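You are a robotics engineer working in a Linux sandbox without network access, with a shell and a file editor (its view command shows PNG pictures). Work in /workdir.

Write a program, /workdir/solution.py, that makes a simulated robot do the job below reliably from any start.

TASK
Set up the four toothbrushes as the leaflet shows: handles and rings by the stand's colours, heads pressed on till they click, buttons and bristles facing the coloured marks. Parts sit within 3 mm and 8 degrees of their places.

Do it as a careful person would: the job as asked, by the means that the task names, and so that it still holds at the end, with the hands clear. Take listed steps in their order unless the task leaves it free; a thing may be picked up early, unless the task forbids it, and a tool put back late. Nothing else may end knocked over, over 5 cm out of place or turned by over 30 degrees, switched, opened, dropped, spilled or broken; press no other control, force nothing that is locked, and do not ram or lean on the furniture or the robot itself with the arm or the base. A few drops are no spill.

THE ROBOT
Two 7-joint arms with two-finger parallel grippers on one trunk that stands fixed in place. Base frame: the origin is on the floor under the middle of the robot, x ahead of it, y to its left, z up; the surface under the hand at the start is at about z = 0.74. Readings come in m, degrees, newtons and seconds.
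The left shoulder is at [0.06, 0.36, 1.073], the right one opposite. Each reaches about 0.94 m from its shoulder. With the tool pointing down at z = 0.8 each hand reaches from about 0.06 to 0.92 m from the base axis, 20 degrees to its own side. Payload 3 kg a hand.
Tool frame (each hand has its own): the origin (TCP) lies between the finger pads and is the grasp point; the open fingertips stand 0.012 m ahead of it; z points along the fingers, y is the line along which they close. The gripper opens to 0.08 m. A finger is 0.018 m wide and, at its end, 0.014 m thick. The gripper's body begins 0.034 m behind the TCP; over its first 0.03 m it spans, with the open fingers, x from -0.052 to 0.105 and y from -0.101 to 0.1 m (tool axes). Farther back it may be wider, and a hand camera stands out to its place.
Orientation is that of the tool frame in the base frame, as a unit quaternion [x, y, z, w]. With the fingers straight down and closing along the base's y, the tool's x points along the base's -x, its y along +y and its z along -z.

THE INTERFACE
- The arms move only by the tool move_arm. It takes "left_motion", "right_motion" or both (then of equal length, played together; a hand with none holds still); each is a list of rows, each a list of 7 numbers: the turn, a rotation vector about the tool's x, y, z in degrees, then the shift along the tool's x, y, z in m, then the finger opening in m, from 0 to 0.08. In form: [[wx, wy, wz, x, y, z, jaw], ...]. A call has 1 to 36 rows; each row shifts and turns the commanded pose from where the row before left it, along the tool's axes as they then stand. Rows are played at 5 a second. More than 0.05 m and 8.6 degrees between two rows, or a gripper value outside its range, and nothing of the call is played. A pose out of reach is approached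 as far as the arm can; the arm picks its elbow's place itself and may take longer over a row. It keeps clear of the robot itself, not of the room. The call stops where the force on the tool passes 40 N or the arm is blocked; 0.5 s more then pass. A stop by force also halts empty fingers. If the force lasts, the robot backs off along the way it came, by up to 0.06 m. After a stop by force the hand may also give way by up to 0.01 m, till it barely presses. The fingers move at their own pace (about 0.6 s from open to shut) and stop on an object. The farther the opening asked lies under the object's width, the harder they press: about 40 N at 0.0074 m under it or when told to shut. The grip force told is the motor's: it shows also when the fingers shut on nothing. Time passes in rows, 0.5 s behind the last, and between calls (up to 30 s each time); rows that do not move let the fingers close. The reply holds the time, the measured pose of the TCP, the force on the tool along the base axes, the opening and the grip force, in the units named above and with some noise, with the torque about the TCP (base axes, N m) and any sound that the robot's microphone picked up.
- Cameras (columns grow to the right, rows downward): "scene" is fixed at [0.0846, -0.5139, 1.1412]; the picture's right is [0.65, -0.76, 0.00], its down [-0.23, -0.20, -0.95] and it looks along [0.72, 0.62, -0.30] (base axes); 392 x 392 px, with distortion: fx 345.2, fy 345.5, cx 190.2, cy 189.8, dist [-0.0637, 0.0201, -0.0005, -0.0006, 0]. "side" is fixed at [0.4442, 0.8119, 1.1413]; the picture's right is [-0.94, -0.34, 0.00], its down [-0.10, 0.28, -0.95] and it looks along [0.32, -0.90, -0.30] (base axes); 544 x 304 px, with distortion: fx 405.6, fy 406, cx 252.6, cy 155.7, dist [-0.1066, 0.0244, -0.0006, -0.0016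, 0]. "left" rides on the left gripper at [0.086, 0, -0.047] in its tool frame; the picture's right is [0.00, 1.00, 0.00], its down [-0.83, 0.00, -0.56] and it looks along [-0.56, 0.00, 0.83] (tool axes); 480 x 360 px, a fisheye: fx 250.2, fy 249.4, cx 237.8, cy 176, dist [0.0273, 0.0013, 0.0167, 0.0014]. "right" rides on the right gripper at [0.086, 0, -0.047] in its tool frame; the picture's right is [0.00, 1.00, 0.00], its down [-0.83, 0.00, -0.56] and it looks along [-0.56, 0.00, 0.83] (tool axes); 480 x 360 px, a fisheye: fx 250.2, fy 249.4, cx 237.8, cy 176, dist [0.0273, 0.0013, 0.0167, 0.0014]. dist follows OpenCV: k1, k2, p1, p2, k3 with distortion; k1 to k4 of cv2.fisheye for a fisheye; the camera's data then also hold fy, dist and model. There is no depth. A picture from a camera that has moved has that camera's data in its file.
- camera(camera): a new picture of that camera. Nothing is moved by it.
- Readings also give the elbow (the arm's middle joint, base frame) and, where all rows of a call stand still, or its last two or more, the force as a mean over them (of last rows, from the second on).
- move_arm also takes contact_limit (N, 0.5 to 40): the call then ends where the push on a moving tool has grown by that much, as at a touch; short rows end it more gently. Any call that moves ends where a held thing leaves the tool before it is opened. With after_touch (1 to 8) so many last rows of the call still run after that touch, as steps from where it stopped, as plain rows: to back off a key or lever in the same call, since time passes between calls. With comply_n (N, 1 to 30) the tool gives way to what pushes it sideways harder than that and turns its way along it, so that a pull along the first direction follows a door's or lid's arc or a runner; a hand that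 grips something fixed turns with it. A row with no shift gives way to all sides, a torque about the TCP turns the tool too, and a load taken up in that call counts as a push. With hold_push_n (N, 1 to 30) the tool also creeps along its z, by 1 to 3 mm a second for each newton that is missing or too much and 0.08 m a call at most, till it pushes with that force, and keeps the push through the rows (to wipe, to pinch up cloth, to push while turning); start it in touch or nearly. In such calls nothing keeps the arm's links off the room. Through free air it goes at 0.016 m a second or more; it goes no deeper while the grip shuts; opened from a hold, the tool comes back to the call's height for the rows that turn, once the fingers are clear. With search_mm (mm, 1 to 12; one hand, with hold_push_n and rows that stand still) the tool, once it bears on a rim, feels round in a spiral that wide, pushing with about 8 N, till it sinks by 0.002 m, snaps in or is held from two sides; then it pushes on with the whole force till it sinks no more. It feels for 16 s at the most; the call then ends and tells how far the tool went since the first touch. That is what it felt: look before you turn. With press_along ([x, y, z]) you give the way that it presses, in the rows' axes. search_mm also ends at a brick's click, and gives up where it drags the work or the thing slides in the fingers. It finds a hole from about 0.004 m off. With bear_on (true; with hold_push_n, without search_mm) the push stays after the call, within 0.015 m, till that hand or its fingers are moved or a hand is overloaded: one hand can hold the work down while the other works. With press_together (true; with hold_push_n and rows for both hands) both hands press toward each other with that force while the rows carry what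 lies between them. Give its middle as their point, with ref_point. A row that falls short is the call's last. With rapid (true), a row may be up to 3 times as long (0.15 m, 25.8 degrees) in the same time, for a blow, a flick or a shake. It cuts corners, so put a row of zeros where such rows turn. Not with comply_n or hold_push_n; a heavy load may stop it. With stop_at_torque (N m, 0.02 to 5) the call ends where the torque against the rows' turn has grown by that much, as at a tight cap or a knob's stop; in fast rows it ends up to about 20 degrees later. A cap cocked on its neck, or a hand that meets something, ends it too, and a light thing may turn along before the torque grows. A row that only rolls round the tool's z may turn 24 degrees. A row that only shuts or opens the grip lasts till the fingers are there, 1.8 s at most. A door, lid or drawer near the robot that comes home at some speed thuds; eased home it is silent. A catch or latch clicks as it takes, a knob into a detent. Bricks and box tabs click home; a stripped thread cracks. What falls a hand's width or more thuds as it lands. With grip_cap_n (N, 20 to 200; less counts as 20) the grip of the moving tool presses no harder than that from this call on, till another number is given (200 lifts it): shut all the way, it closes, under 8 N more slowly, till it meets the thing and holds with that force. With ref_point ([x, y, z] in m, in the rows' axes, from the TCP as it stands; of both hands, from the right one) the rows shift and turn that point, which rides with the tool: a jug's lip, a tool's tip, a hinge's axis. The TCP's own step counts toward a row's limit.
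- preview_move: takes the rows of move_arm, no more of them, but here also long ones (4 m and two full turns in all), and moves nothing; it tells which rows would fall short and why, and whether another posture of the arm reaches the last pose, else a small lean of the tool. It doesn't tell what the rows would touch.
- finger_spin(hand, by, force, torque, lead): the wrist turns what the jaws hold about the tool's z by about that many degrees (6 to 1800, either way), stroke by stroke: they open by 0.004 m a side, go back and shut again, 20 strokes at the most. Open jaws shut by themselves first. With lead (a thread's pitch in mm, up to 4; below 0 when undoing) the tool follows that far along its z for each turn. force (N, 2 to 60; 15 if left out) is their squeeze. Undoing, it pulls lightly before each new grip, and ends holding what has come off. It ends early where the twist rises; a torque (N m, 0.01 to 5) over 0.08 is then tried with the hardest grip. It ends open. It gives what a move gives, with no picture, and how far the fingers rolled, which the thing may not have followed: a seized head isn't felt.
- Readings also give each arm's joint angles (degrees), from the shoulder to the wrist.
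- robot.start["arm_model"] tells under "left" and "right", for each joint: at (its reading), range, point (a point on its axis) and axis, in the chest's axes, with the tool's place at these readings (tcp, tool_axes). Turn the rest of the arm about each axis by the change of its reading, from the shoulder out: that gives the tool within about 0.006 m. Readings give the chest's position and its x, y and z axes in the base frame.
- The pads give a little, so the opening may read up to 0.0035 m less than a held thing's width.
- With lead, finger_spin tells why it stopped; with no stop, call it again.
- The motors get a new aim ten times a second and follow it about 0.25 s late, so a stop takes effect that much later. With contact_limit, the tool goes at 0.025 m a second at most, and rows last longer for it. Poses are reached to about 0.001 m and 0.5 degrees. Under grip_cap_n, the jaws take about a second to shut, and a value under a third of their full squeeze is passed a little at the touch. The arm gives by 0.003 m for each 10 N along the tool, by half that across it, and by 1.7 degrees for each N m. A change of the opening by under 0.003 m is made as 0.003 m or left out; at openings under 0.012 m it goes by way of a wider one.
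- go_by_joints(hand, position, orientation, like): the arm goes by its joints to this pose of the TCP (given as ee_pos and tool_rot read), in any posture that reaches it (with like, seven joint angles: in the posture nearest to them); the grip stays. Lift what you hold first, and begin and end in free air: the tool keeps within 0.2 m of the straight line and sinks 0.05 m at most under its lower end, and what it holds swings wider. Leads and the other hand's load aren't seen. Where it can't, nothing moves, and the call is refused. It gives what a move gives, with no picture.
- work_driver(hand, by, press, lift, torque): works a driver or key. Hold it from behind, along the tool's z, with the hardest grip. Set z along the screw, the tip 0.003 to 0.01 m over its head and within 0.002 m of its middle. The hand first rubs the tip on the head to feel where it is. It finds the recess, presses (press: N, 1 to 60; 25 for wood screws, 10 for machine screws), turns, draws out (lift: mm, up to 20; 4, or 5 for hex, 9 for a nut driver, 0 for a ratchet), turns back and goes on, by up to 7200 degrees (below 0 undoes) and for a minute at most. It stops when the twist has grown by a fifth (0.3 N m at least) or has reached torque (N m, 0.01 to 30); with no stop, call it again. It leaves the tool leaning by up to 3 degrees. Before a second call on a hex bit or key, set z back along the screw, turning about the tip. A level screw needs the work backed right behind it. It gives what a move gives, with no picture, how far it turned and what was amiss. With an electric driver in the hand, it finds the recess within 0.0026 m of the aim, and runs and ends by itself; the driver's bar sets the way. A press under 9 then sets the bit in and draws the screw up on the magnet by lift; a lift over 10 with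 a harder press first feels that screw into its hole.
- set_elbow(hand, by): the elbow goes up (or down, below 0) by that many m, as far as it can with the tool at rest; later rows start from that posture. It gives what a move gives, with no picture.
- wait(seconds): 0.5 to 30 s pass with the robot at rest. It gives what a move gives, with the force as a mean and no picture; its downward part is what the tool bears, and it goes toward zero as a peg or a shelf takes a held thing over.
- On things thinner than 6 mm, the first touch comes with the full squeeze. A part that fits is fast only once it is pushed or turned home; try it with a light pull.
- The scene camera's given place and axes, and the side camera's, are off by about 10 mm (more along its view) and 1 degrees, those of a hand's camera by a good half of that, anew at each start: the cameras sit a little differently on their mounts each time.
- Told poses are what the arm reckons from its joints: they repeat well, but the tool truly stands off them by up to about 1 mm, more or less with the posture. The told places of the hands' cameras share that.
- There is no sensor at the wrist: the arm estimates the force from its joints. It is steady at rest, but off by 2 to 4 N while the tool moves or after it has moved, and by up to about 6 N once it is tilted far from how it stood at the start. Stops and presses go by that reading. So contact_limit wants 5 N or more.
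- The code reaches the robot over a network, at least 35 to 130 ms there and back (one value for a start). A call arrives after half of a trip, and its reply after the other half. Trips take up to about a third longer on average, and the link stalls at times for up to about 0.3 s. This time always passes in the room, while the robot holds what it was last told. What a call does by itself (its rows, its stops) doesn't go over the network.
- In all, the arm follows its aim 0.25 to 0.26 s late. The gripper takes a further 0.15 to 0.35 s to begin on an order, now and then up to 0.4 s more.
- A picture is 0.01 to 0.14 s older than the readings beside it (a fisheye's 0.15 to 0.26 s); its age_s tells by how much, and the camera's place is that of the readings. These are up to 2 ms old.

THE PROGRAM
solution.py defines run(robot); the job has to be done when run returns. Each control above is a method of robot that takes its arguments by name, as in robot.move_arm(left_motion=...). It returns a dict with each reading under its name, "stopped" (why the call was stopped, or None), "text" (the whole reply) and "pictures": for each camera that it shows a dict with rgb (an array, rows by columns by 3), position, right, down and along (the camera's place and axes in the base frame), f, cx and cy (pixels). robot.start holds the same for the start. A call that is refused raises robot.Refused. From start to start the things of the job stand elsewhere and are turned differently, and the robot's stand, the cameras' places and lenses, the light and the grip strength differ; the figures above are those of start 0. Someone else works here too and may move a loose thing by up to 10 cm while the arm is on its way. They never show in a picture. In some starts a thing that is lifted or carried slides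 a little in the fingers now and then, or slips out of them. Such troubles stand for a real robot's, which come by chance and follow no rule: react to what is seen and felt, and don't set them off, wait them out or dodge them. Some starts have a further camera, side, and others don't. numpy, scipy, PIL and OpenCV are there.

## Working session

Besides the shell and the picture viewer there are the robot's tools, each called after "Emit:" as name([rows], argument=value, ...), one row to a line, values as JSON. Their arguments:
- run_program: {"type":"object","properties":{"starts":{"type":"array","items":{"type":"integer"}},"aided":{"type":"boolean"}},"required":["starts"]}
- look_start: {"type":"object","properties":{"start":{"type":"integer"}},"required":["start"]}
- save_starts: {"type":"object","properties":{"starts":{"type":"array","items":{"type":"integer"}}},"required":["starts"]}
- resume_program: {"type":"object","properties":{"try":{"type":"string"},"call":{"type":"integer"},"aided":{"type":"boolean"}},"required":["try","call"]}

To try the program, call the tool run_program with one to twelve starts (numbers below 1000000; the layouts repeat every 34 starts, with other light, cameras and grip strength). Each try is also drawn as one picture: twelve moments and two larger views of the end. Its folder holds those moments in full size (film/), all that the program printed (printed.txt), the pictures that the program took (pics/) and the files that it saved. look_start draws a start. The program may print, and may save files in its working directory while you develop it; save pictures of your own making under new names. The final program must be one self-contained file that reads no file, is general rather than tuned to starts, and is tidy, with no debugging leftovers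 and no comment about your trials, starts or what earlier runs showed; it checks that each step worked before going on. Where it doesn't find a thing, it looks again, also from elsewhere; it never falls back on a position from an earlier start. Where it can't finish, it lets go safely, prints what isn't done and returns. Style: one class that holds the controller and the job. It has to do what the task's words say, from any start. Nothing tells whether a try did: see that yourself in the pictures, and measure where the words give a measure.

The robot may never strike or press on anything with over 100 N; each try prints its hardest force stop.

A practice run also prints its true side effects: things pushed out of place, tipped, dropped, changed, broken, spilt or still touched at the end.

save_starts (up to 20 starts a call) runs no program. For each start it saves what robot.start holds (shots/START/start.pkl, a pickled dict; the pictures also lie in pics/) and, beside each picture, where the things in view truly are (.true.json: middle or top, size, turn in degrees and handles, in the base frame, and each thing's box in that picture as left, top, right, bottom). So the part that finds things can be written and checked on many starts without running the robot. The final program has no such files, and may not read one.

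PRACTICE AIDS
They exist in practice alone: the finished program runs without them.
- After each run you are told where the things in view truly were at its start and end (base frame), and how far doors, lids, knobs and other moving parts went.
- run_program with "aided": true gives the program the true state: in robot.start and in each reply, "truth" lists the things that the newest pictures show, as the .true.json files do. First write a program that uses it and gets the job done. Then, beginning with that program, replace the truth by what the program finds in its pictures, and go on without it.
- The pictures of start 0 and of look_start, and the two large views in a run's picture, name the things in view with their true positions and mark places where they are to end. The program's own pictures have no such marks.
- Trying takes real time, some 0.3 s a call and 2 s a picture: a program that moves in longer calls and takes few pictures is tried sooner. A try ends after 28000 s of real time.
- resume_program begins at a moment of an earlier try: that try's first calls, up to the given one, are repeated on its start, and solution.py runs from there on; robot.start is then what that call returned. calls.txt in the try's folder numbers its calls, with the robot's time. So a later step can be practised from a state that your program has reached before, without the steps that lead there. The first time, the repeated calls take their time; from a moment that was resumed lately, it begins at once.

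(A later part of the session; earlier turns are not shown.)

```bash
cd /workdir; cat src/c_plan.py
```

```text
    # ------------------------------------------------------------------ planning

    def postures(self, hand, p, R):
        """The arm at each of these poses, and the strain on it, which is infinite where it cannot come down there."""
        q, reached = self.inverse(hand, p, R)
        above, reached_above = self.inverse(hand, p + 0.06 * UP, R)
        bend, wrist = np.degrees(np.minimum(q, above)[:, [3, 5]].T)
        bearing = heading(p - self.arms[hand].points[0])
        strain = ((np.maximum(0, 50 - bend) / 16) ** 2 + (np.maximum(0, 5 - wrist) / 20) ** 2
                  + (bearing / 50) ** 2 + q[:, 2] ** 2 / 2 + q[:, 4] ** 2)
        smooth = np.abs(above - q).max(1) < 0.6
        return self.forward(hand, q), np.where(reached & reached_above & smooth, strain, np.inf)

    def reach(self, kind, foot):
        """Postures and their costs for each hand, grasp and azimuth at an upright part's place."""
        key = (kind, *np.round(foot / 0.003))
        if key not in self.reaches:
            shape, tables = KINDS[kind], []
            tilt, height, extra = np.repeat(shape.grasps, len(AZIMUTHS), 0).T
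            azimuth = np.tile(AZIMUTHS, len(shape.grasps))
            for hand in HANDS:
                at, strain = self.postures(hand, foot + height[:, None] * UP, tool_axes(azimuth, tilt))
                cost = strain + ((azimuth - heading(foot - self.arms[hand].points[0])) / 60) ** 2 + extra
                tables.append(Record(at=at, cost=np.where(self.headroom(at, shape.opening) > 0.0005, cost, np.inf)))
            self.reaches[key] = tables
        return self.reaches[key]

    def grasp_gaps(self, kind, foot, balls):
        balls = balls[np.linalg.norm(balls[:, :2] - foot[:2], axis=1) < 0.4]
        return np.concatenate([self.gaps(table.at, KINDS[kind].opening, balls) for table in self.reach(kind, foot)])

    def grasp_costs(self, part, foot, gaps):
        """Costs by hand and grasp (rows) and by azimuth (columns)."""
        cost = np.concatenate([table.cost for table in self.reach(part.kind, foot)])
        return (cost + self.crowding(part, gaps)).reshape(-1, len(AZIMUTHS))

    def crowding(self, part, gaps):
        """The cost of narrow gaps. After setbacks it is shuffled, so that another grasp gets its turn."""
        shuffle = self.random.uniform(0, 0.5 * max(0, part.setbacks - 1), len(gaps))
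        return np.where(gaps > 0.0015, 3 * np.maximum(0, 1 - gaps / 0.012) ** 2 + shuffle, np.inf)

    def spare_places(self, part):
        """Free spots in front of the stand where a part can be set down, the handiest first."""
        balls = self.obstacles([part])
        spots = [(self.stand.top + self.stand.axes @ [x, y, 0]) * [1, 1, 0] + TABLE * UP
                 for x in (0.11, 0.16) for y in np.arange(-0.3, 0.31, 0.06)]
        spots = [spot for spot in spots if np.linalg.norm(balls[:, :2] - spot[:2], axis=1).min() > 0.055]
        return sorted(spots, key=lambda spot: abs(spot[1]) + abs(spot[0] - 0.7))

    @staticmethod
    def route(costs, turn, round_part, turns_in_seat):
        """The cheapest chain of regrasps from the first place to the last that turns a part by `turn` steps.

        Gives its cost and its first link: the next place, the hand-and-grasp row and both azimuth columns.
        """
        last, columns = len(costs) - 1, np.arange(len(AZIMUTHS))
        change = (columns - columns[:, None]) % TURNS
        pairs = {(a, b): costs[a][:, :, None] + costs[b][:, None] + REGRASP_COST + 0.01 * abs(columns - columns[:, None])
                 for a in range(last + turns_in_seat) for b in range(last + 1)
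                 if a == b or b == last or (a == 0 and a < last)}
        rest = (np.arange(TURNS)[:, None] - np.arange(TURNS)) % TURNS
        links = {}
        for key, pair in pairs.items():
            links[key] = np.full(TURNS, np.inf)
            np.minimum.at(links[key], change.ravel(), pair.min(0).ravel())
        to_go = np.full((last + 1, TURNS), np.inf)
        to_go[last, slice(None) if round_part else 0] = 0
        for _ in range(3):
            for (a, b), link in links.items():
                to_go[a] = np.minimum(to_go[a], (link + to_go[b][rest]).min(1))
        totals = {b: pair + to_go[b][(turn - change) % TURNS] for (a, b), pair in pairs.items() if a == 0}
        best = min(totals, key=lambda b: totals[b].min())
        return totals[best].min(), best, *np.unravel_index(totals[best].argmin(), totals[best].shape)

    def plan(self, parts):
        """The first move of the cheapest order in which these upright parts can be brought to their seats."""
        if not parts:
            return None
        kind, facing = parts[0].kind, heading(self.stand.axes[:, 0])
        seats = [self.seat(part) for part in parts]
        now = [part_balls(kind, part.foot, part.axes) for part in parts]
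        later = [part_balls(kind, seat, self.stand.axes) for seat in seats]
        places, gaps = [], []
        for part, seat in zip(parts, seats):
            spots = [part.foot] if self.is_seated(part) else [part.foot, *self.spare_places(part)[:3], seat]
            fixed = self.obstacles([*parts, *self.brush(part)])
            places.append(spots)
            gaps.append([[self.grasp_gaps(kind, spot, balls) for balls in [*now, *later, fixed]] for spot in spots])

        @lru_cache(None)
        def best(done):
            options = []
            for i in set(range(len(parts))) - done:
                present = [j + len(parts) * (j in done) for j in range(len(parts)) if j != i] + [-1]
                costs = [self.grasp_costs(parts[i], spot, np.min([gap[j] for j in present], 0))
                         for spot, gap in zip(places[i], gaps[i])]
                turn = wrap(facing - heading(parts[i].axes[:, 0]))
                cost, *link = self.route(costs, round(turn / AZIMUTH_STEP), kind == "ring",
                                         kind == "handle" or len(costs) == 1)
                total = min(cost, 100 - 10 * len(done)) + best(done | {i})[0]
                options.append((total + 1e3 * (np.isinf(cost) and not done), cost, i, turn, link))
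            return min(options, default=(0,))

        total, cost, i, turn, (place, row, first, second) = best(frozenset())
        if np.isinf(cost):
            return None
        grasps = KINDS[kind].grasps
        tilt, height, _ = grasps[row % len(grasps)]
        spare = wrap(turn - AZIMUTHS[second] + AZIMUTHS[first])
        spare = spare if abs(spare) <= AZIMUTH_STEP / 2 and kind != "ring" else 0
        turn = AZIMUTHS[second] - AZIMUTHS[first] + spare
        goal = Record(foot=places[i][place], axes=yawed(heading(parts[i].axes[:, 0]) + turn),
                      is_seat=place == len(places[i]) - 1, in_place=place == 0)
        return Record(part=parts[i], hand=HANDS[row // len(grasps)], height=height, offset=np.zeros(3),
                      R=tool_axes(AZIMUTHS[first] - spare / 2, tilt), opening=KINDS[kind].opening, goal=goal)

    def grasp_point(self, part, height, offset, R):
        """Where the TCP goes to take a part, with the fingertips kept off the ground."""
        p = part.foot + np.multiply.outer(height, part.axes[:, 2]) + offset
        p[..., 2] = np.maximum(p[..., 2], self.ground(p) + tip_drop(R) + 0.001)
        return p

    @staticmethod
    def hold_of(move, p, R):
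        """How a part comes to sit between fingers that shut on it at this pose."""
        part = move.part
        middle, axes = (part.foot + move.height * part.axes[:, 2] - p) @ R * [1, 0, 1], R.T @ part.axes
        turn = unit(np.cross(axes[:, 2], axes[:, 2] * [1, 0, 1])) * np.arcsin(abs(axes[1, 2]))
        axes = Rotation.from_rotvec(turn).as_matrix() @ axes
        if part.kind == "ring" and axes[2, 2] > 0.1 * axes[0, 2]:
            axes = axes * [1, -1, -1]
        return Record(hand=move.hand, part=part, foot=middle - move.height * axes[:, 2], axes=axes,
                      opening=move.opening)

    def odd_grasps(self, part, balls):
        """Moves that take a fallen or hemmed-in part in any way that there is room for, the cheapest first."""
        shape, upright = KINDS[part.kind], is_upright(part)
        skews = (0, -30, 30, -55, 55) if part.kind == "head" else (0,)
        turns = np.arange(0, 360, 15) if upright else np.add.outer((0, 180), skews).ravel()
        shifts = (0, -.005, .005) if upright else (0,)
        tilts = (-35, -20, 0, 20, 35, 45, 50)
        height, turn, tilt, shift = np.transpose(list(product(shape.holds, turns, tilts, shifts)))
        R = tool_axes(heading(part.axes[:, 2]) + turn, tilt)
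        offset = shift[:, None] * np.cross(UP, R[:, :, 1])
        p = self.grasp_point(part, height, offset, R)
        skew = np.arcsin(np.abs(R[:, :, 1] @ part.axes[:, 2]))
        radius = np.interp(height - 0.009, *np.transpose(shape.profile))
        opening = 2 * radius / np.cos(skew) + 0.022 * np.tan(skew) + 0.012
        bite = part.foot[2] + height * part.axes[2, 2] - p[:, 2] + tip_drop(R)
        balls = np.r_[balls, part_balls(part.kind, part.foot, part.axes)]
        balls = balls[np.linalg.norm(balls[:, :2] - part.foot[:2], axis=1) < 0.45]
        moves = []
        for hand in HANDS:
            at, cost = self.postures(hand, p, R)
            cost += self.crowding(part, self.gaps(at, opening, balls)) + 3 * skew + 100 * np.abs(shift)
            cost += 10 * np.abs(height - 0.4 * shape.length)
            free = np.isfinite(cost) & (bite > 0.0025) & (self.headroom(at, opening) > 0.0005)
            moves += [Record(part=part, hand=hand, height=height[i], offset=offset[i], p=p[i], R=R[i],
                             opening=opening[i], goal=None, cost=cost[i]) for i in np.flatnonzero(free)]
        return sorted(moves, key=lambda move: move.cost)

    def resting_places(self, held, balls, lying):
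        """Goals on free spots where a part that is held like this can be stood or laid, the cheapest first.

        A ring that is let go at a slant falls flat by itself.
        """
        part, shape, spots = held.part, KINDS[held.part.kind], self.spare_places(held.part)
        slant = np.degrees(np.arctan2(held.axes[0, 2], -held.axes[2, 2]))
        tilt = slant - np.copysign(90, slant) if lying else np.clip(slant, -15, 45) if part.kind == "ring" else slant
        if not spots or abs(tilt) > 72 or (not lying and abs(slant - tilt) > 52):
            return []
        R = tool_axes(np.tile(np.arange(0, 360, 15), len(spots)), tilt)
        axes, (heights, radii) = R @ held.axes, np.transpose(shape.profile)
        foot = np.repeat(spots, 24, 0) - axes[:, :, 2] * [1, 1, 0] * shape.length * 0.55
        foot[:, 2] -= (heights * axes[0, 2, 2] - radii * np.hypot(*axes[0, :2, 2])).min()
        lack = max(0, TABLE + 0.001 + tip_drop(R[0]) - (foot - R @ held.foot)[0, 2])
        if lack > 0.001 and not lying and part.kind != "ring":
            return []
        foot[:, 2] += lack
        at, cost = self.postures(held.hand, foot - R @ held.foot, R)
        free = np.flatnonzero(np.isfinite(cost) & (self.headroom(at, held.opening) > 0.0005))
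        at = Record(**{name: values[free] for name, values in vars(at).items()})
        gaps = self.gaps(at, held.opening, balls, part_balls(part.kind, held.foot, held.axes))
        cost = cost[free] + 3 * np.maximum(0, 1 - gaps / 0.05) ** 2 + 4 * np.abs(foot[free, 1])
        if part.kind == "head" and not lying:
            cost += np.abs(wrap(heading(axes[free, :, 0]) - heading(self.stand.axes[:, 0]))) / 60
        return [Record(foot=foot[free[i]], axes=axes[free[i]], is_seat=False, in_place=False, cost=cost[i])
                for i in np.argsort(cost) if gaps[i] > 0.012]

    def righting(self, moves, balls, known):
        """Of these moves, the best one after which the part can be stood up; `known` keeps what was worked out."""
        best, lowest = None, np.inf
        for move in moves:
            if move.cost > lowest - 1:
                break
            held = self.hold_of(move, move.p, move.R)
            key = move.hand, move.height, *np.round(held.axes[::2, 2] * 20)
            if key not in known:
                known[key] = min((goal.cost for goal in self.resting_places(held, balls, False)), default=np.inf)
            if move.cost + known[key] < lowest:
                best, lowest = move, move.cost + known[key]
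        return best

    def rescue(self, parts):
        """A move that takes one of these fallen or hemmed-in parts away, if possible so that it can be stood up."""
        for part in parts:
            balls = self.obstacles([part])
            moves = self.odd_grasps(part, balls)
            if moves:
                return self.righting(moves, balls, {}) or moves[0]
        return None

    def ways_down(self, held):
        """Goals for a held part: standing if that can be done, else lying so that it can be stood up next."""
        balls, known = self.obstacles([held.part]), {}
        yield from self.resting_places(held, balls, False)[:4]
        goals = self.resting_places(held, balls, True)
        for goal in goals[:60]:
            laid = Record(**{**vars(held.part), "foot": goal.foot, "axes": goal.axes})
            move = self.righting(self.odd_grasps(laid, balls), balls, known)
            if move and move.cost < 5:
                yield goal
        yield from goals[:2]

    def brush(self, part):
        """The parts that are already seated where this one belongs."""
        return [other for other in self.parts if other.colour == part.colour and self.is_seated(other)]

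    def handle(self, colour):
        return next(part for part in self.parts if part.kind == "handle" and part.colour == colour)

    def seat(self, part):
        """Where the middle of a part's foot belongs."""
        if part.kind == "handle":
            y = STAND_PLACES[self.stand.colours.index(part.colour)]
            return self.stand.top + self.stand.axes @ [WELL_X, y, -WELL_DEPTH]
        handle = self.handle(part.colour)
        return handle.foot + handle.axes[:, 2] * KINDS[part.kind].seat

    def is_seated(self, part):
        if part.foot is None or self.handle(part.colour).foot is None:
            return False
        return is_upright(part) and np.linalg.norm(part.foot - self.seat(part)) < 0.004
```

```bash
cd /workdir; cat src/d_look.py
```

```text
    # ------------------------------------------------------------------ looking

    def look(self, hand):
        self.now = self.robot.wait(seconds=0.5)
        picture = self.robot.camera(camera=hand)["pictures"][hand]
        return make_view(picture, self.now[hand + "_ee_pos"], self.now[hand + "_width"], self.mount[hand])

    def tour(self, hand, poses, count=None):
        """Takes pictures from the first `count` of these poses that the hand can get to."""
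        views = []
        for p, R in poses:
            try:
                self.travel(hand, p, R)
            except NoWay:
                continue
            views.append(self.look(hand))
            if len(views) == count:
                break
        return views

    def look_at(self, hand, target, stances, count=None):
        turns = [(distance, tool_axes(self.arms[hand].side * azimuth, tilt)) for distance, azimuth, tilt in stances]
        poses = [(target - R @ (CAMERA_PLACE + distance * CAMERA_AXES[2]), R) for distance, R in turns]
        return self.tour(hand, poses, count)

    def sights(self, views, leave_out=(), subject=np.zeros((0, 4))):
        """Pairs the views with masks that leave out the known parts, or those of them that may hide a subject."""
        balls = self.obstacles(leave_out, slabs=False)
        return [(view, open_sight(view, balls, subject)) for view in views]

    def ground(self, spots):
        return TABLE + STAND_SIZE[2] * covers(self.stand, spots) + BOARD_SIZE[2] * covers(self.board, spots)

    def fit_part(self, part, views, foot, axes, freedom, pivot=None):
        """Fits a part to the views, starting from a pose; its score tells how well edges and paint agree."""
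        shape = KINDS[part.kind]
        on_brush = self.handle(part.colour).foot is not None and np.linalg.norm(foot - self.seat(part)) < 0.012
        company = [other for other in self.brush(part) if other is not part and on_brush]
        kinds, middle = [other.kind for other in company], foot + axes[:, 2] * shape.length / 2
        views = [view for view in views if np.linalg.norm(eye(view) - middle) < shape.sight
                 and np.all(np.abs(project(view, middle) - view.centre) < view.centre + 10)]
        sights = self.sights(views, [part, *company], part_balls(part.kind, foot, axes))
        fit = fit_model(sights, partial(part_edges, part.kind, kinds), foot, axes, freedom,
                        middle if pivot is None else pivot, self.ground(foot) - 0.002)
        if fit is None:
            return Record(support=0, score=0)
        painted, seen = 0, 4
        for view, mask in sights:
            skin = part_skin(part.kind, kinds, (eye(view) - fit.origin) @ fit.axes)
            if len(skin):
                pixels = project(view, fit.origin + skin @ fit.axes.T)
                painted += sample(view.paints[paint_of(part)] * mask, pixels).sum()
                seen += sample(mask, pixels).sum()
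        return Record(foot=fit.origin, axes=fit.axes, sights=sights, support=fit.support, paint=painted / seen,
                      score=fit.support * min(1, 3.5 * painted / seen))

    def spots(self, part, views, lying):
        """Where the middle of a standing or lying part's paint may be, to judge by the colours in the views."""
        shape, sights, rests = KINDS[part.kind], self.sights(views, [part]), [self.ground(GRID)]
        if part.kind == "handle" and not lying:
            rests = [rests[0] - WELL_DEPTH * covers(self.stand, GRID)]
        elif part.kind == "ring" and not lying:
            rests.insert(0, rests[0] + PEG_HEIGHT * covers(self.board, GRID))
        marks = Record(top=self.stand.top + MARK_X * self.stand.axes[:, 0], axes=self.stand.axes,
                       size=STAND_SIZE * [0.4, 1, 1])
        heights = [shape.profile[0][1]] if lying else shape.paint_heights
        size = shape.length / 6 if lying and part.kind == "handle" else max(shape.width / 3, 0.004)
        for rest in rests:
            shares = layer(sights, paint_of(part), [rest + height for height in heights])
            for cell in peaks(shares * ~covers(marks, GRID), size, 3):
                yield GRID[cell] + (rest[cell] + np.mean(heights)) * UP

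    def guesses(self, part, views, lying):
        """Standing or lying poses that put a part's paint on the spots where the views show it."""
        headings = np.arange(0, 360, 20 if lying else 30 if part.kind == "head" else 360)
        rolls = (0, 80, -80) if lying and part.kind == "head" else (0,)
        middle = [.006 * (part.kind == "head"), 0, np.mean(KINDS[part.kind].paint_heights)]
        for spot, turn, roll in product(self.spots(part, views, lying), headings, rolls):
            axes = Rotation.from_euler("ZYZ", [turn, -90 * lying, roll], degrees=True).as_matrix()
            yield spot - axes @ middle, axes

    def locate(self, part, views):
        """Finds a part in the views, wherever it stands or lies; tells whether it did."""
        likely = [] if part.foot is None else [(part.foot, part.axes)]
        if part.kind != "handle" and self.is_seated(self.handle(part.colour)):
            likely.append((self.seat(part), self.stand.axes))
        others = [other.foot for other in self.parts if other is not part and other.kind == part.kind
                  and other.foot is not None]
        part.foot = None
        for poses in (likely, self.guesses(part, views, False), self.guesses(part, views, True)):
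            fits = [self.fit_part(part, views, foot, axes, 2 * self.play_of(part, foot, axes)) for foot, axes in poses
                    if all(np.linalg.norm(foot - other) > 0.012 for other in others)]
            fit = max(fits, key=lambda fit: fit.score, default=Record(score=0))
            self.note("locate", part, fit, fits)
            if fit.score < 0.5:
                continue
            fit = self.fit_part(part, views, fit.foot, fit.axes, 0.7 * self.play_of(part, fit.foot, fit.axes))
            if fit.score < 0.4:
                continue
            if part.kind == "handle" and is_upright(fit):
                facing = self.button_heading(part, fit)
                if facing is None:
                    return False
                fit.axes = yawed(facing)
            part.foot, part.axes = fit.foot, fit.axes
            return True
        return False

    def button_heading(self, part, fit):
        """Where an upright handle's button faces, or None if no view shows it well."""
        facing, contrast = find_button(fit.sights, fit.foot)
        self.note("button", part, facing, contrast)
        if contrast < 0.15:
            return None
        for _ in range(2):
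            turns, weights, axes = [], [], yawed(facing)
            button = fit.foot + axes @ [BUTTON_X, 0, BUTTON_HEIGHT]
            for view, mask in fit.sights:
                ray = (eye(view) - button) @ axes
                if abs(heading(ray)) < 56 and sample(mask, project(view, button[None]))[0] > 0.99:
                    own = self.fit_part(part, [view], fit.foot, axes, freedoms((.002, .002, 0), (0, 0, 10)))
                    if own.support > 0.4:
                        turns.append(wrap(heading(own.axes[:, 0]) - facing))
                        weights.append((ray[0] / (ray @ ray)) ** 2)
            if sum(weights) < 1:
                return None
            facing += np.average(turns, weights=weights)
        return facing

    def look_closely(self, spot, stances, count=2):
        """Pictures of a spot, by the nearer hand if it gets there."""
        near, far = HANDS if spot[1] > 0 else HANDS[::-1]
        return self.look_at(near, spot, stances, count) or self.look_at(far, spot, stances, count)

    def search(self, part, views):
        """Locates a part, if need be with closer looks at the likely spots, which are added to the views."""
        if self.locate(part, views):
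            return
        visited = []
        for spot in [*self.spots(part, views, False), *self.spots(part, views, True)]:
            if all(np.linalg.norm(spot - other) > 0.06 for other in visited):
                visited.append(spot)
                views += self.look_closely(spot, ROUND_VIEWS if part.kind == "handle" else CLOSE_VIEWS, 3)
                if self.locate(part, views):
                    return

    def play_of(self, part, foot, axes):
        """The ways in which a resting part may be a little off a pose."""
        spin = 5 * (part.kind != "ring")
        if axes[2, 2] > 0.9:
            return freedoms((.002, .002, .001 * covers(self.stand, foot)), (0, 0, spin))
        return np.r_[freedoms((.003, .003, .001), (0, 0, 4)), freedoms(turn=(1.5, 1.5, 2 * spin), axes=axes)]

    def calibrate(self, hand, views):
        """Finds how a hand's camera sits on its mount, from views of the stand; adds to the views."""
        for stances in STAND_VIEWS:
            views += self.look_at(hand, self.stand.top, stances)
            sightings = []
            for sight in self.sights(views):
                fit = fit_model([sight], stand_edges, self.stand.top, self.stand.axes, freedoms((.007,) * 3, (1, 1, 1)))
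                fit = fit and fit_model([sight], stand_edges, fit.origin, fit.axes, freedoms((.002, .002, .01), (3, 3, 1)))
                if fit and fit.support > 0.7 and fit.extent > 80:
                    sightings.append((sight[0], fit))
            if len(sightings) >= 4:
                top, axes, misfit, pads = fit_mount(self.mount[hand], sightings, self.stand.top, self.stand.axes)
                self.note("mount", hand, len(sightings), misfit, pads)
                if misfit < 40 * len(sightings):
                    self.stand.top, self.stand.axes = top * [1, 1, 0] + self.stand.top * UP, axes
                    self.calibrated.add(hand)
                    return

    def take_stock(self, views):
        """Updates the places of the stand, the board and all parts from the views."""
        fit = fit_stand(self.sights(views), self.stand.top, self.stand.axes, 0.003)
        if fit and fit.support > 0.6:
            self.stand.top, self.stand.axes = fit.origin * [1, 1, 0] + self.stand.top * UP, fit.axes
        self.board = find_board(self.sights(views)) or self.board
        if any(map(self.is_seated, self.parts)):
            views += self.look_closely(self.stand.top + 0.13 * UP, FRONT_VIEWS)
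        for part in self.parts[:4]:
            self.search(part, views)
        if all(part.foot is not None for part in self.parts[:4]):
            if self.board and not all(map(self.is_seated, self.parts)):
                views += self.look_closely(self.board.top + 0.03 * UP, CLOSE_VIEWS)
            for part in self.parts[4:]:
                self.search(part, views)
            self.share_heads()

    def share_heads(self):
        """Gives each loose head the handle that lies on its side of the row."""
        loose = [part for part in self.parts if part.kind == "head" and part.foot is not None and not self.is_seated(part)]
        colours = sorted((part.colour for part in loose), key=self.stand.colours.index)
        for part, colour in zip(sorted(loose, key=lambda part: part.foot @ self.stand.axes[:, 1]), colours):
            part.colour = colour

    def survey(self):
        """Looks the table over, from more places if need be, until everything on it is found."""
        views = {hand: [] for hand in HANDS}
        for hand in HANDS:
            p = self.pose(hand)[0]
            if p[2] < 1.06:
                self.slide(hand, np.r_[p[:2], 1.08])
        for stances in OVERVIEWS:
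            for hand in HANDS:
                side = self.arms[hand].side
                views[hand] += self.tour(hand, [(np.array([x, side * y, z]), tool_axes(side * azimuth, tilt))
                                                for x, y, z, azimuth, tilt in stances])
                self.stand = self.stand or max(filter(None, map(find_stand, self.sights(views[hand]))),
                                               key=lambda stand: stand.support, default=None)
                if self.stand and hand not in self.calibrated:
                    self.calibrate(hand, views[hand])
            if len(self.calibrated) == 2:
                self.take_stock(views["left"] + views["right"])
                if all(part.foot is not None for part in self.parts):
                    return

    def examine(self, hand, part):
        """Measures a resting part again from where the hand is."""
        freedom = 1.4 * self.play_of(part, part.foot, part.axes)
        if is_upright(part):
            freedom = freedoms((.003, .003, 0), (0, 0, 7 * (part.kind == "head")))
        fit = self.fit_part(part, [self.look(hand)], part.foot, part.axes, freedom)
        self.note("examine", part, fit)
        if fit.support < 0.35 or np.linalg.norm(fit.foot - part.foot) > 0.006:
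            raise Trouble(f"the {part.colour} {part.kind} is not where it was")
        part.foot, part.axes = fit.foot, fit.axes

    def examine_hold(self):
        """Measures how the held part sits in the fingers; gives the picture."""
        self.check_hold()
        held, view = self.held, self.look(self.held.hand)
        part, across = held.part, view.R[:, 1]
        part.foot, part.axes = view.p + view.R @ held.foot, view.R @ held.axes
        own = np.c_[np.cross(across, part.axes[:, 2]), across, part.axes[:, 2]]
        freedom = freedoms((.001, .0005, .0015), (.7, 2, 4 * (part.kind == "head")), own)
        fits = [self.fit_part(part, [view], part.foot, part.axes, doubt * freedom, view.p) for doubt in (1, 2.5, 5)]
        fit = fits[np.argmax([fit.support - 0.03 * i for i, fit in enumerate(fits)])]
        if fit.support:
            fit = self.fit_part(part, [view], fit.foot, fit.axes, freedom, view.p)
        self.note("hold", part, fit, fits)
        if fit.support < 0.35:
            raise Trouble(f"the {part.kind} does not show between the fingers")
        part.foot, part.axes = fit.foot, fit.axes
        held.foot, held.axes = (fit.foot - view.p) @ view.R, view.R.T @ fit.axes
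        return view

    def examine_seat(self, part, view):
        """Measures the well or the handle that takes a part."""
        if part.kind == "handle":
            fit = fit_stand(self.sights([view]), self.stand.top, self.stand.axes, 0.002)
            self.note("well", part, fit)
            if not fit or fit.support < 0.6:
                raise Trouble("the stand is not where it was")
            self.stand.top, self.stand.axes = fit.origin, fit.axes
            return
        handle = self.handle(part.colour)
        foot, doubt = handle.foot, 0.002
        for other in reversed([other for other in self.brush(part) if other is not part]):
            lift = KINDS[other.kind].seat * UP
            fit = self.fit_part(other, [view], foot + lift, other.axes, freedoms((doubt, doubt, 0)))
            self.note("host", other, fit)
            if fit.support < 0.3:
                raise Trouble(f"the {other.colour} {other.kind} is not where it was")
            foot, doubt = fit.foot - lift, 0.0006
        handle.foot = foot

    def inspect(self):
        """Measures the parts in the stand from the front."""
        views = self.look_closely(self.stand.top + 0.13 * UP, FRONT_VIEWS)
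        for part in list(filter(self.is_seated, self.parts)):
            foot = part.foot
            if not self.locate(part, views):
                part.foot = foot
                raise Trouble(f"the {part.colour} {part.kind} does not show in its place")
```

```bash
cd /workdir; cat src/e_job.py; cat src/z_dev.py; cat src/tj.py src/t_o.py src/ed.py; cat tr.sh big.py dv.py
```

```text
    # ------------------------------------------------------------------ handling

    def hover(self, hand, p, R, rise):
        """Goes above and behind a pose, from where the camera looks down at it; gives the rise."""
        behind = -(R @ CAMERA_PLACE) * [1, 1, 0]
        for extra, share in sorted(product(np.arange(0, .2, .02), (1, .5, 0)),
                                   key=lambda option: option[0] + 0.08 * (1 - option[1])):
            above = p + (rise + extra) * UP
            q, reached = self.inverse(hand, np.linspace(above + share * behind, above, 5), R)
            if reached.all() and self.clearance(hand, q).min() > 0.009:
                self.travel(hand, above + share * behind, R)
                return rise + extra
        raise NoWay("there is no room above a place")

    def descend(self, hand, p, R, entry, beyond=0.0):
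        """Lowers the tool to a pose, steering until it is `entry` above it; gives the height that remains."""
        for height in (entry + 0.008, entry + 0.003, entry + 0.0015, -beyond):
            if self.slide(hand, p + height * UP, R, step=0.005 if height > entry else 0.003, contact_limit=7):
                break
        return self.pose(hand)[0][2] - p[2]

    def top_of(self, part):
        """The height of the highest point at a part's place."""
        parts = [part, *self.brush(part)] if self.is_seated(part) else [part]
        return max(part_balls(one.kind, one.foot, one.axes)[:, 2:].sum(1).max() for one in parts)

    def pick(self, move):
        part, hand, R, shape = move.part, move.hand, move.R, KINDS[move.part.kind]

        def grasp():
            return part.foot + move.height * part.axes[:, 2]

        self.set_jaw(hand, shape.opening)
        rise = self.hover(hand, grasp(), R, max(self.top_of(part) + 0.03 - grasp()[2], 0.05))
        self.examine(hand, part)
        self.glide(hand, grasp() + rise * UP, R)
        self.examine(hand, part)
        self.glide(hand, grasp() + rise * UP, R)
        if self.descend(hand, grasp(), R, 0.003) > 0.003:
            raise Trouble(f"something is in the way of the {part.kind}")
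        self.examine(hand, part)
        if np.linalg.norm((grasp() - self.pose(hand)[0])[:2]) > 0.0005:
            self.slide(hand, np.r_[grasp()[:2], self.pose(hand)[0][2]], R, contact_limit=7)
        self.set_jaw(hand, 0.0)
        p, R = self.pose(hand)
        middle = (grasp() - p) @ R * [1, 0, 1]
        axes = R.T @ part.axes
        self.held = Record(hand=hand, part=part, foot=middle - move.height * axes[:, 2], axes=axes, origin=part.foot)
        self.note("shut", part)
        self.check_hold()
        if not (move.in_place and part.kind == "head"):
            self.glide(hand, p + (0.003 if move.in_place else shape.depth + 0.01) * UP, step=0.006)
        self.examine_hold()

    def check_hold(self):
        held = self.held
        if self.now[held.hand + "_width"] < KINDS[held.part.kind].width / 2:
            self.held = None
            raise Trouble(f"the {held.part.kind} is not in the fingers")

    def tool_for(self, foot, axes):
        """The tool's pose that gives the held part this pose."""
        R = axes @ self.held.axes.T
        return foot - R @ self.held.foot, R

    def put(self, move):
        part, hand, shape = move.part, move.hand, KINDS[move.part.kind]
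        if move.in_place:
            p, R = self.tool_for(self.seat(part) if move.to_seat else move.foot, move.axes)
            self.slide(hand, np.r_[p[:2], self.pose(hand)[0][2]], R)
            self.slide(hand, p - 0.001 * UP, R, step=0.002, contact_limit=7)
        elif move.to_seat:
            self.insert(hand, part, move.axes)
        else:
            rise = self.hover(hand, *self.tool_for(move.foot, move.axes), 0.02)
            self.glide(hand, *self.tool_for(move.foot + rise * UP, move.axes))
            self.examine_hold()
            if self.descend(hand, *self.tool_for(move.foot, move.axes), 0.0, 0.003) > 0.007:
                raise Trouble(f"something is under the {part.kind}")
        self.check_hold()
        if move.to_seat and part.kind == "head":
            self.press(hand, part)
        p, R = self.pose(hand)
        foot = self.seat(part) if move.to_seat else np.r_[(p + R @ self.held.foot)[:2], move.foot[2]]
        part.foot, part.axes = foot, move.axes
        self.release(hand, shape.opening, self.top_of(part) + 0.035)
        self.examine(hand, part)

    def insert(self, hand, part, axes):
        """Lowers the held part into its well or onto its handle, looking anew whenever it meets the rim."""
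        shape = KINDS[part.kind]
        for offset in TRIAL_OFFSETS:
            rise = self.hover(hand, *self.tool_for(self.seat(part), axes), shape.depth + 0.02)
            self.examine_seat(part, self.examine_hold())
            self.glide(hand, *self.tool_for(self.seat(part) + rise * UP, axes))
            self.examine_hold()
            p, R = self.tool_for(self.seat(part) + offset, axes)
            self.glide(hand, p + rise * UP, R)
            left = self.descend(hand, p, R, shape.mouth, 0.001)
            self.note("down", part, offset, left)
            self.check_hold()
            if left < shape.inside:
                return
            self.glide(hand, p + rise * UP, R, step=0.01)
        raise Trouble(f"the {part.colour} {part.kind} does not go in")

    def press(self, hand, part):
        """Presses the held head down, harder each time, until it clicks."""
        down = (-UP @ self.pose(hand)[1]).tolist()
        for force in (14, 20, 25, 30):
            self.play(hand, [[0, 0, 0, 0, 0, 0, 0]] * 10, hold_push_n=force, press_along=down)
            self.note("press", part, force)
            part.clicked = part.clicked or "snap" in self.now["text"]
            if part.clicked:
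                break
        for _ in range(4):
            push = self.now[hand + "_force"][2]
            if push > 5:
                self.slide(hand, self.pose(hand)[0] + 0.0003 * (push - 2) * UP)
        self.note("eased", part)

    def release(self, hand, opening, height):
        self.held = None
        self.set_jaw(hand, opening)
        p = self.pose(hand)[0]
        self.glide(hand, np.r_[p[:2], max(height, p[2])], step=0.012)

    def set_down(self):
        """Frees the hand of its part at a spare place, or else where the part came from."""
        held, part = self.held, self.held.part
        p, R = self.pose(held.hand)
        self.slide(held.hand, p + (KINDS[part.kind].depth + 0.01) * UP, step=0.01)
        facing = heading(R @ held.axes[:, 0])
        for foot, turn in product([*self.spare_places(part), held.origin], (0, -30, 30, -60, 60)):
            try:
                self.put(Record(part=part, hand=held.hand, foot=foot, axes=yawed(facing + turn),
                                to_seat=False, in_place=False))
            except Trouble:
                pass
            if not self.held:
                return
        p = self.pose(held.hand)[0]
        self.slide(held.hand, np.r_[p[:2], TABLE], step=0.005, contact_limit=7)
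        self.release(held.hand, KINDS[part.kind].opening, p[2])

    # ------------------------------------------------------------------ the job

    def is_done(self, part):
        if not self.is_seated(part) or not is_upright(part):
            return False
        askew = abs(wrap(heading(part.axes[:, 0]) - heading(self.stand.axes[:, 0])))
        proud = part.foot[2] - self.seat(part)[2]
        if part.kind == "head":
            return part.clicked and askew < 6.5
        covered = any(other.kind == "head" for other in self.brush(part))
        return covered or (askew < 3.5 if part.kind == "handle" else proud < 0.0025)

    def next_move(self):
        """The next move of the first step that is not finished, once the steps before it have been inspected."""
        for kind in KINDS:
            waiting = [part for part in self.parts if part.kind == kind and not self.is_done(part)]
            if not waiting and kind not in self.inspected:
                self.inspect()
                self.inspected.add(kind)
                return self.next_move()
            if waiting:
                self.inspected.discard(kind)
                if any(part.foot is None for part in waiting):
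                    raise Trouble(f"a {kind} is not to be seen")
                if not all(map(is_upright, waiting)):
                    raise Trouble(f"a {kind} is lying")
                return self.plan(waiting)
        return None

    def run(self):
        lost, troubles = True, 0
        for _ in range(40):
            try:
                if self.held:
                    self.check_hold()
                    self.set_down()
                if lost:
                    self.survey()
                    lost = False
                move = self.next_move()
                if move is None:
                    break
                self.note("move", move)
                self.pick(move)
                self.put(move)
            except Trouble as trouble:
                self.note("TROUBLE", trouble)
                lost, troubles = True, troubles + 1
                if troubles > 2:
                    break
        for hand in HANDS:
            self.park(hand)


def run(robot):
    ToothbrushJob(robot).run()


import pickle, traceback
np.set_printoptions(suppress=True,linewidth=200,legacy='1.25')
class Dev(ToothbrushJob):
    log=[]; lines=[]; tag='survey'; T=None; hand='left'
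    def say(s,*a): s.lines.append('%4.0f '%s.now['time_s']+' '.join(map(str,a)))
    def look(s,hand):
        s.now=s.robot.wait(seconds=.5); s.hand=hand
        L=s.robot.camera(camera=hand); P=dict(L['pictures'][hand]); P['png']=cv2.imencode('.png',P.pop('rgb'))[1]; s.T=L.get('truth')
        import sys; tag=sys._getframe(1).f_code.co_name
        s.log.append(dict(tag=tag,cam=hand,pic=P,truth=s.T,mount=s.mount[hand].copy(),now={k:v for k,v in s.now.items() if k not in('pictures','truth','text')},
            state=pickle.dumps((s.stand,s.board,s.parts,s.held))))
        return make_view(L['pictures'][hand], s.now[hand + "_ee_pos"], s.now[hand + "_width"], s.mount[hand])
    def play(s,hand,rows,**o):
        r=super().play(hand,rows,**o); s.heard(); return r
    def heard(s):
        for l in s.now['text'].split('\n'):
            if l.startswith(('heard','out of')) or (l.startswith('stopped') and 'force on the tool changed' not in l): s.say('   !!',l[:150])
    def err(s,part,foot,axes):
        if not s.T: return ''
        n={'handle':f'{part.colour} toothbrush handle','ring':f'{part.colour} marker ring','head':'brush head'}[part.kind]
        T=[t for t in s.T if t['name']==n]
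        if not T: return 'unseen'
        c=foot+axes@[.0017*(part.kind=='head'),0,KINDS[part.kind].length/2]
        t=min(T,key=lambda t:np.linalg.norm(t['centre']-c))
        return 'err %s'%((c-t['centre'])*1e3).round(1).tolist()+('' if part.kind=='ring' else ' yaw%+.0f'%wrap(heading(axes[:,0])-t['yaw']+90))+(' TILT %s'%t['tilt'] if t['tilt'] else '')
    def note(s,tag,*a):
        n=len(s.log)-1; h=s.hand; L=s.now
        if tag in('examine','hold','host'):
            p,f=a[:2]
            if not f.support: return s.say(' ',n,tag,'NO FIT')
            d=Rotation.from_matrix(f.axes@p.axes.T).as_rotvec(degrees=True)
            s.say(' ',n,tag,'sup %.2f'%f.support,'d',((f.foot-p.foot)*1e3).round(1).tolist(),'rot',d.round(1).tolist() if abs(d).max()>.3 else '',s.err(p,f.foot,f.axes),[round(x.support,2) for x in a[2]] if tag=='hold' and f.support<.6 else '')
        elif tag=='well': s.say(' ',n,tag,a[1] and ('sup %.2f'%a[1].support,((a[1].origin-s.stand.top)*1e3).round(1).tolist()))
        elif tag=='locate':
            p,f,fs=a
            if fs: s.say(' ',n,'locate',p.colour,p.kind,len(fs),'%.2f'%f.score,*((f.foot.round(3).tolist(),'sup %.2f paint %.2f'%(f.support,f.paint),'hd %.0f up %.2f'%(heading(f.axes[:,0]),f.axes[2,2])) if f.score else ()))
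        elif tag=='button': s.say('    button',a[1],'%.2f'%a[2])
        elif tag=='move':
            m=a[0]; s.hand=m.hand; s.say('MOVE',m.part.colour,m.part.kind,m.hand,'tilt %.0f az %.0f h %.4f turn %.0f'%(np.degrees(np.arccos(-m.R[2,2])),heading(m.R[:,0]),m.height,wrap(heading(m.axes[:,0])-heading(m.part.axes[:,0]))),'seat' if m.to_seat else 'spare','inplace'*bool(m.in_place),m.part.foot.round(3).tolist())
        elif tag in('shut','down','press','eased'): s.say('  ',tag,*[(np.round(np.array(x)*1e3,1).tolist() if tag=='down' else x) for x in a[1:]],'z',L[h+'_ee_pos'][2],'F',L[h+'_force'],'w',L[h+'_width'],*(('q',[round(v) for v in L[h+'_joint angles']]) if tag in('shut','down') else ()))
        else: s.say(tag,*a)
    def report(s,tag):
        if s.stand: s.say(tag,' '.join('%s%s:%s'%(p.colour[0],p.kind[:2],'?' if p.foot is None else '%s/%.0f'%(((p.foot-s.seat(p))*1e3).round(1).tolist(),wrap(heading(p.axes[:,0])-heading(s.stand.axes[:,0]))*(p.kind!='ring'))) for p in s.parts if p.foot is None or s.is_seated(p)))
    def inspect(s): super().inspect(); s.report('INSPECT')
    def survey(s): super().survey(); s.report('SURVEY')
def run(robot):
    J=Dev(robot)
    try: J.run()
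    except Exception: J.say(traceback.format_exc()); print('CRASH')
    pickle.dump(J.log,open('log.pkl','wb')); open('dev.txt','w').write('\n'.join(J.lines).replace(', ',' ')+'\n')
    print('moves',sum('MOVE' in l for l in J.lines),[l[5:70] for l in J.lines if 'TROUBLE' in l])
import sys,time,pickle,glob; sys.path.insert(0,'/workdir')
exec(''.join(open('/workdir/src/'+f).read()+'\n' for f in ('a_head.py','a_see.py','b_motion.py','c_plan.py','d_look.py','e_job.py')))
from dv import load
from mont import mont
from lay import start,truth
np.set_printoptions(suppress=True,linewidth=200,precision=4,legacy='1.25')
exec(open('/workdir/src/tl.py').read().split("precision=4)\n")[1])
class Off(ToothbrushJob):
    verbose=0
    def __init__(s): super().__init__(Record(start=start(0))); s.notes={}
    def look_at(s,*a): return []
    def note(s,tag,part,*a):
        if tag=='locate':
            fit,fits=a; far=[f.score for f in fits if f.score and (np.linalg.norm(f.foot-fit.foot)>.008)]
            s.notes.setdefault(id(part),[]).append(f"{fit.score:.2f}({getattr(fit,'paint',0):.2f})/{max(far,default=0):.2f}")
        if tag=='button': s.notes[id(part)].append(f'b{a[1]:.2f}')
def errs(J,T):
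    out=[]
    for p in J.parts:
        if p.foot is None: out.append(f'{p.colour} {p.kind} MISSING {J.notes.get(id(p))}'); continue
        c=[tpose(t) for t in T if tpose(t)[0]==p.kind and (p.kind=='head' or p.colour in t['name'])]; c=min(c,key=lambda x:np.linalg.norm(x[1]-p.foot))
        out.append(f"{p.colour[0]}{p.kind[:2]} {np.linalg.norm(p.foot-c[1])*1e3:.1f}"+(f" {wrap(heading(p.axes[:,0])-heading(c[2][:,0])):+.0f}d" if p.kind!='ring' else '')+' '+' '.join(J.notes.get(id(p),[])))
    return out
def setup(run):
    L=load(run); J=Off(); views(L,J.mount); V={h:[e['v'] for e in L if e['cam']==h and e['tag']=='survey'] for h in HANDS}
    J.stand=max(filter(None,map(find_stand,J.sights(V['left'][:3]))),key=lambda s:s.support)
    for h in HANDS: J.calibrate(h,V[h][:7])
    return L,J,V
from tj import *
def dviews(run):
    L=load(run)
    for e in L: e['v']=make_view(e['pic'],e['now'][e['cam']+'_ee_pos'],e['now'][e['cam']+'_width'],e['mount'])
    return L
if __name__=='__main__':
  ims=[]
  for run,idx in (('014_start205',[13,14,63,64]),('014_start204',[14,15,80,81,198,199])):
    L=dviews(run)
    for i in idx:
        e=L[i]; v=e['v']; t=[t for t in e['truth'] if t['name']=='orange marker ring']
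        if not t: continue
        c=project(v,np.array(t[0]['centre'])).round().astype(int); r=22
        im=v.image[c[1]-r:c[1]+r,c[0]-r:c[0]+r]; hsv=cv2.cvtColor(im,cv2.COLOR_RGB2HSV)
        up=lambda a: cv2.resize(a,(176,176),interpolation=cv2.INTER_NEAREST)
        ims.append(np.vstack([up(np.clip(im*1.3,0,255).astype(np.uint8)[...,::-1]),up(cv2.applyColorMap(np.clip(wrap(hsv[...,0])*255/50,0,255).astype(np.uint8),cv2.COLORMAP_JET)),up(cv2.applyColorMap(np.clip(hsv[...,1]*255,0,255).astype(np.uint8),cv2.COLORMAP_JET))]))
  cv2.imwrite('/workdir/v/a.png',np.hstack(ims))
def sub(f,a,b):
    s=open('/workdir/src/'+f).read(); assert s.count(a)==1,(f,a,s.count(a)); open('/workdir/src/'+f,'w').write(s.replace(a,b))
def between(f,a,z,b):
    "replace from the start of a up to the start of z (None: the end)"
    s=open('/workdir/src/'+f).read(); assert s.count(a)==1,(f,a,s.count(a)); i=s.index(a); j=len(s) if z is None else s.index(z,i+1)
    open('/workdir/src/'+f,'w').write(s[:i]+b+s[j:])
#!/bin/bash
# tr.sh run before after : context of the troubles
grep -v "button\|locate" runs/$1/dev.txt | cut -c1-${4:-140} | grep -B$2 -A$3 "TROUBLE"
import sys,re,glob
for f in sorted(sum([glob.glob(f'runs/{a}*/dev.txt') for a in sys.argv[1:]],[])):
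    k=''
    for l in open(f):
        if 'MOVE' in l: k=' '.join(l.split()[2:5])
        m=re.search(r'(examine|hold|host) sup ([\d.]+) d \[(.*?)\] rot (\[(.*?)\])?',l)
        if m:
            d=max(abs(float(x)) for x in m[3].split()); r=max([abs(float(x)) for x in (m[5] or '0').split()])
            e=re.search(r'err \[(.*?)\]',l); e=max(abs(float(x)) for x in e[1].split()) if e else 0
            if d>2.3 or r>4 or float(m[2])<.5 or e>2.2: print(f[5:-8],k,l.strip()[:125])
        elif 'NO FIT' in l or 'refused' in l or ('!!' in l and 'snap' not in l): print(f[5:-8],k,l.strip()[:125])
import pickle,cv2,sys,glob,numpy as np
from mont import mont
def load(run):
    L=pickle.load(open(glob.glob(f'/workdir/runs/{run}*/log.pkl')[0] if not run.endswith('pkl') else run,'rb'))
    for e in L: e['pic']['rgb']=cv2.imdecode(e['pic']['png'],1)
    return L
if __name__=='__main__':
    L=load(sys.argv[1]); sel=sys.argv[2]
    idx=eval(sel) if sel[0] in '[r(' and sel[:2]!='ri' and sel[:3]!='rel' else [i for i,e in enumerate(L) if sel in e['tag']]
    mont([L[i]['pic']['rgb'][...,::-1].copy() for i in idx],int(sys.argv[3]),'v/a.png',float(sys.argv[4]),labels=[f"{i} {L[i]['tag']}" for i in idx]); print(len(L))
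```

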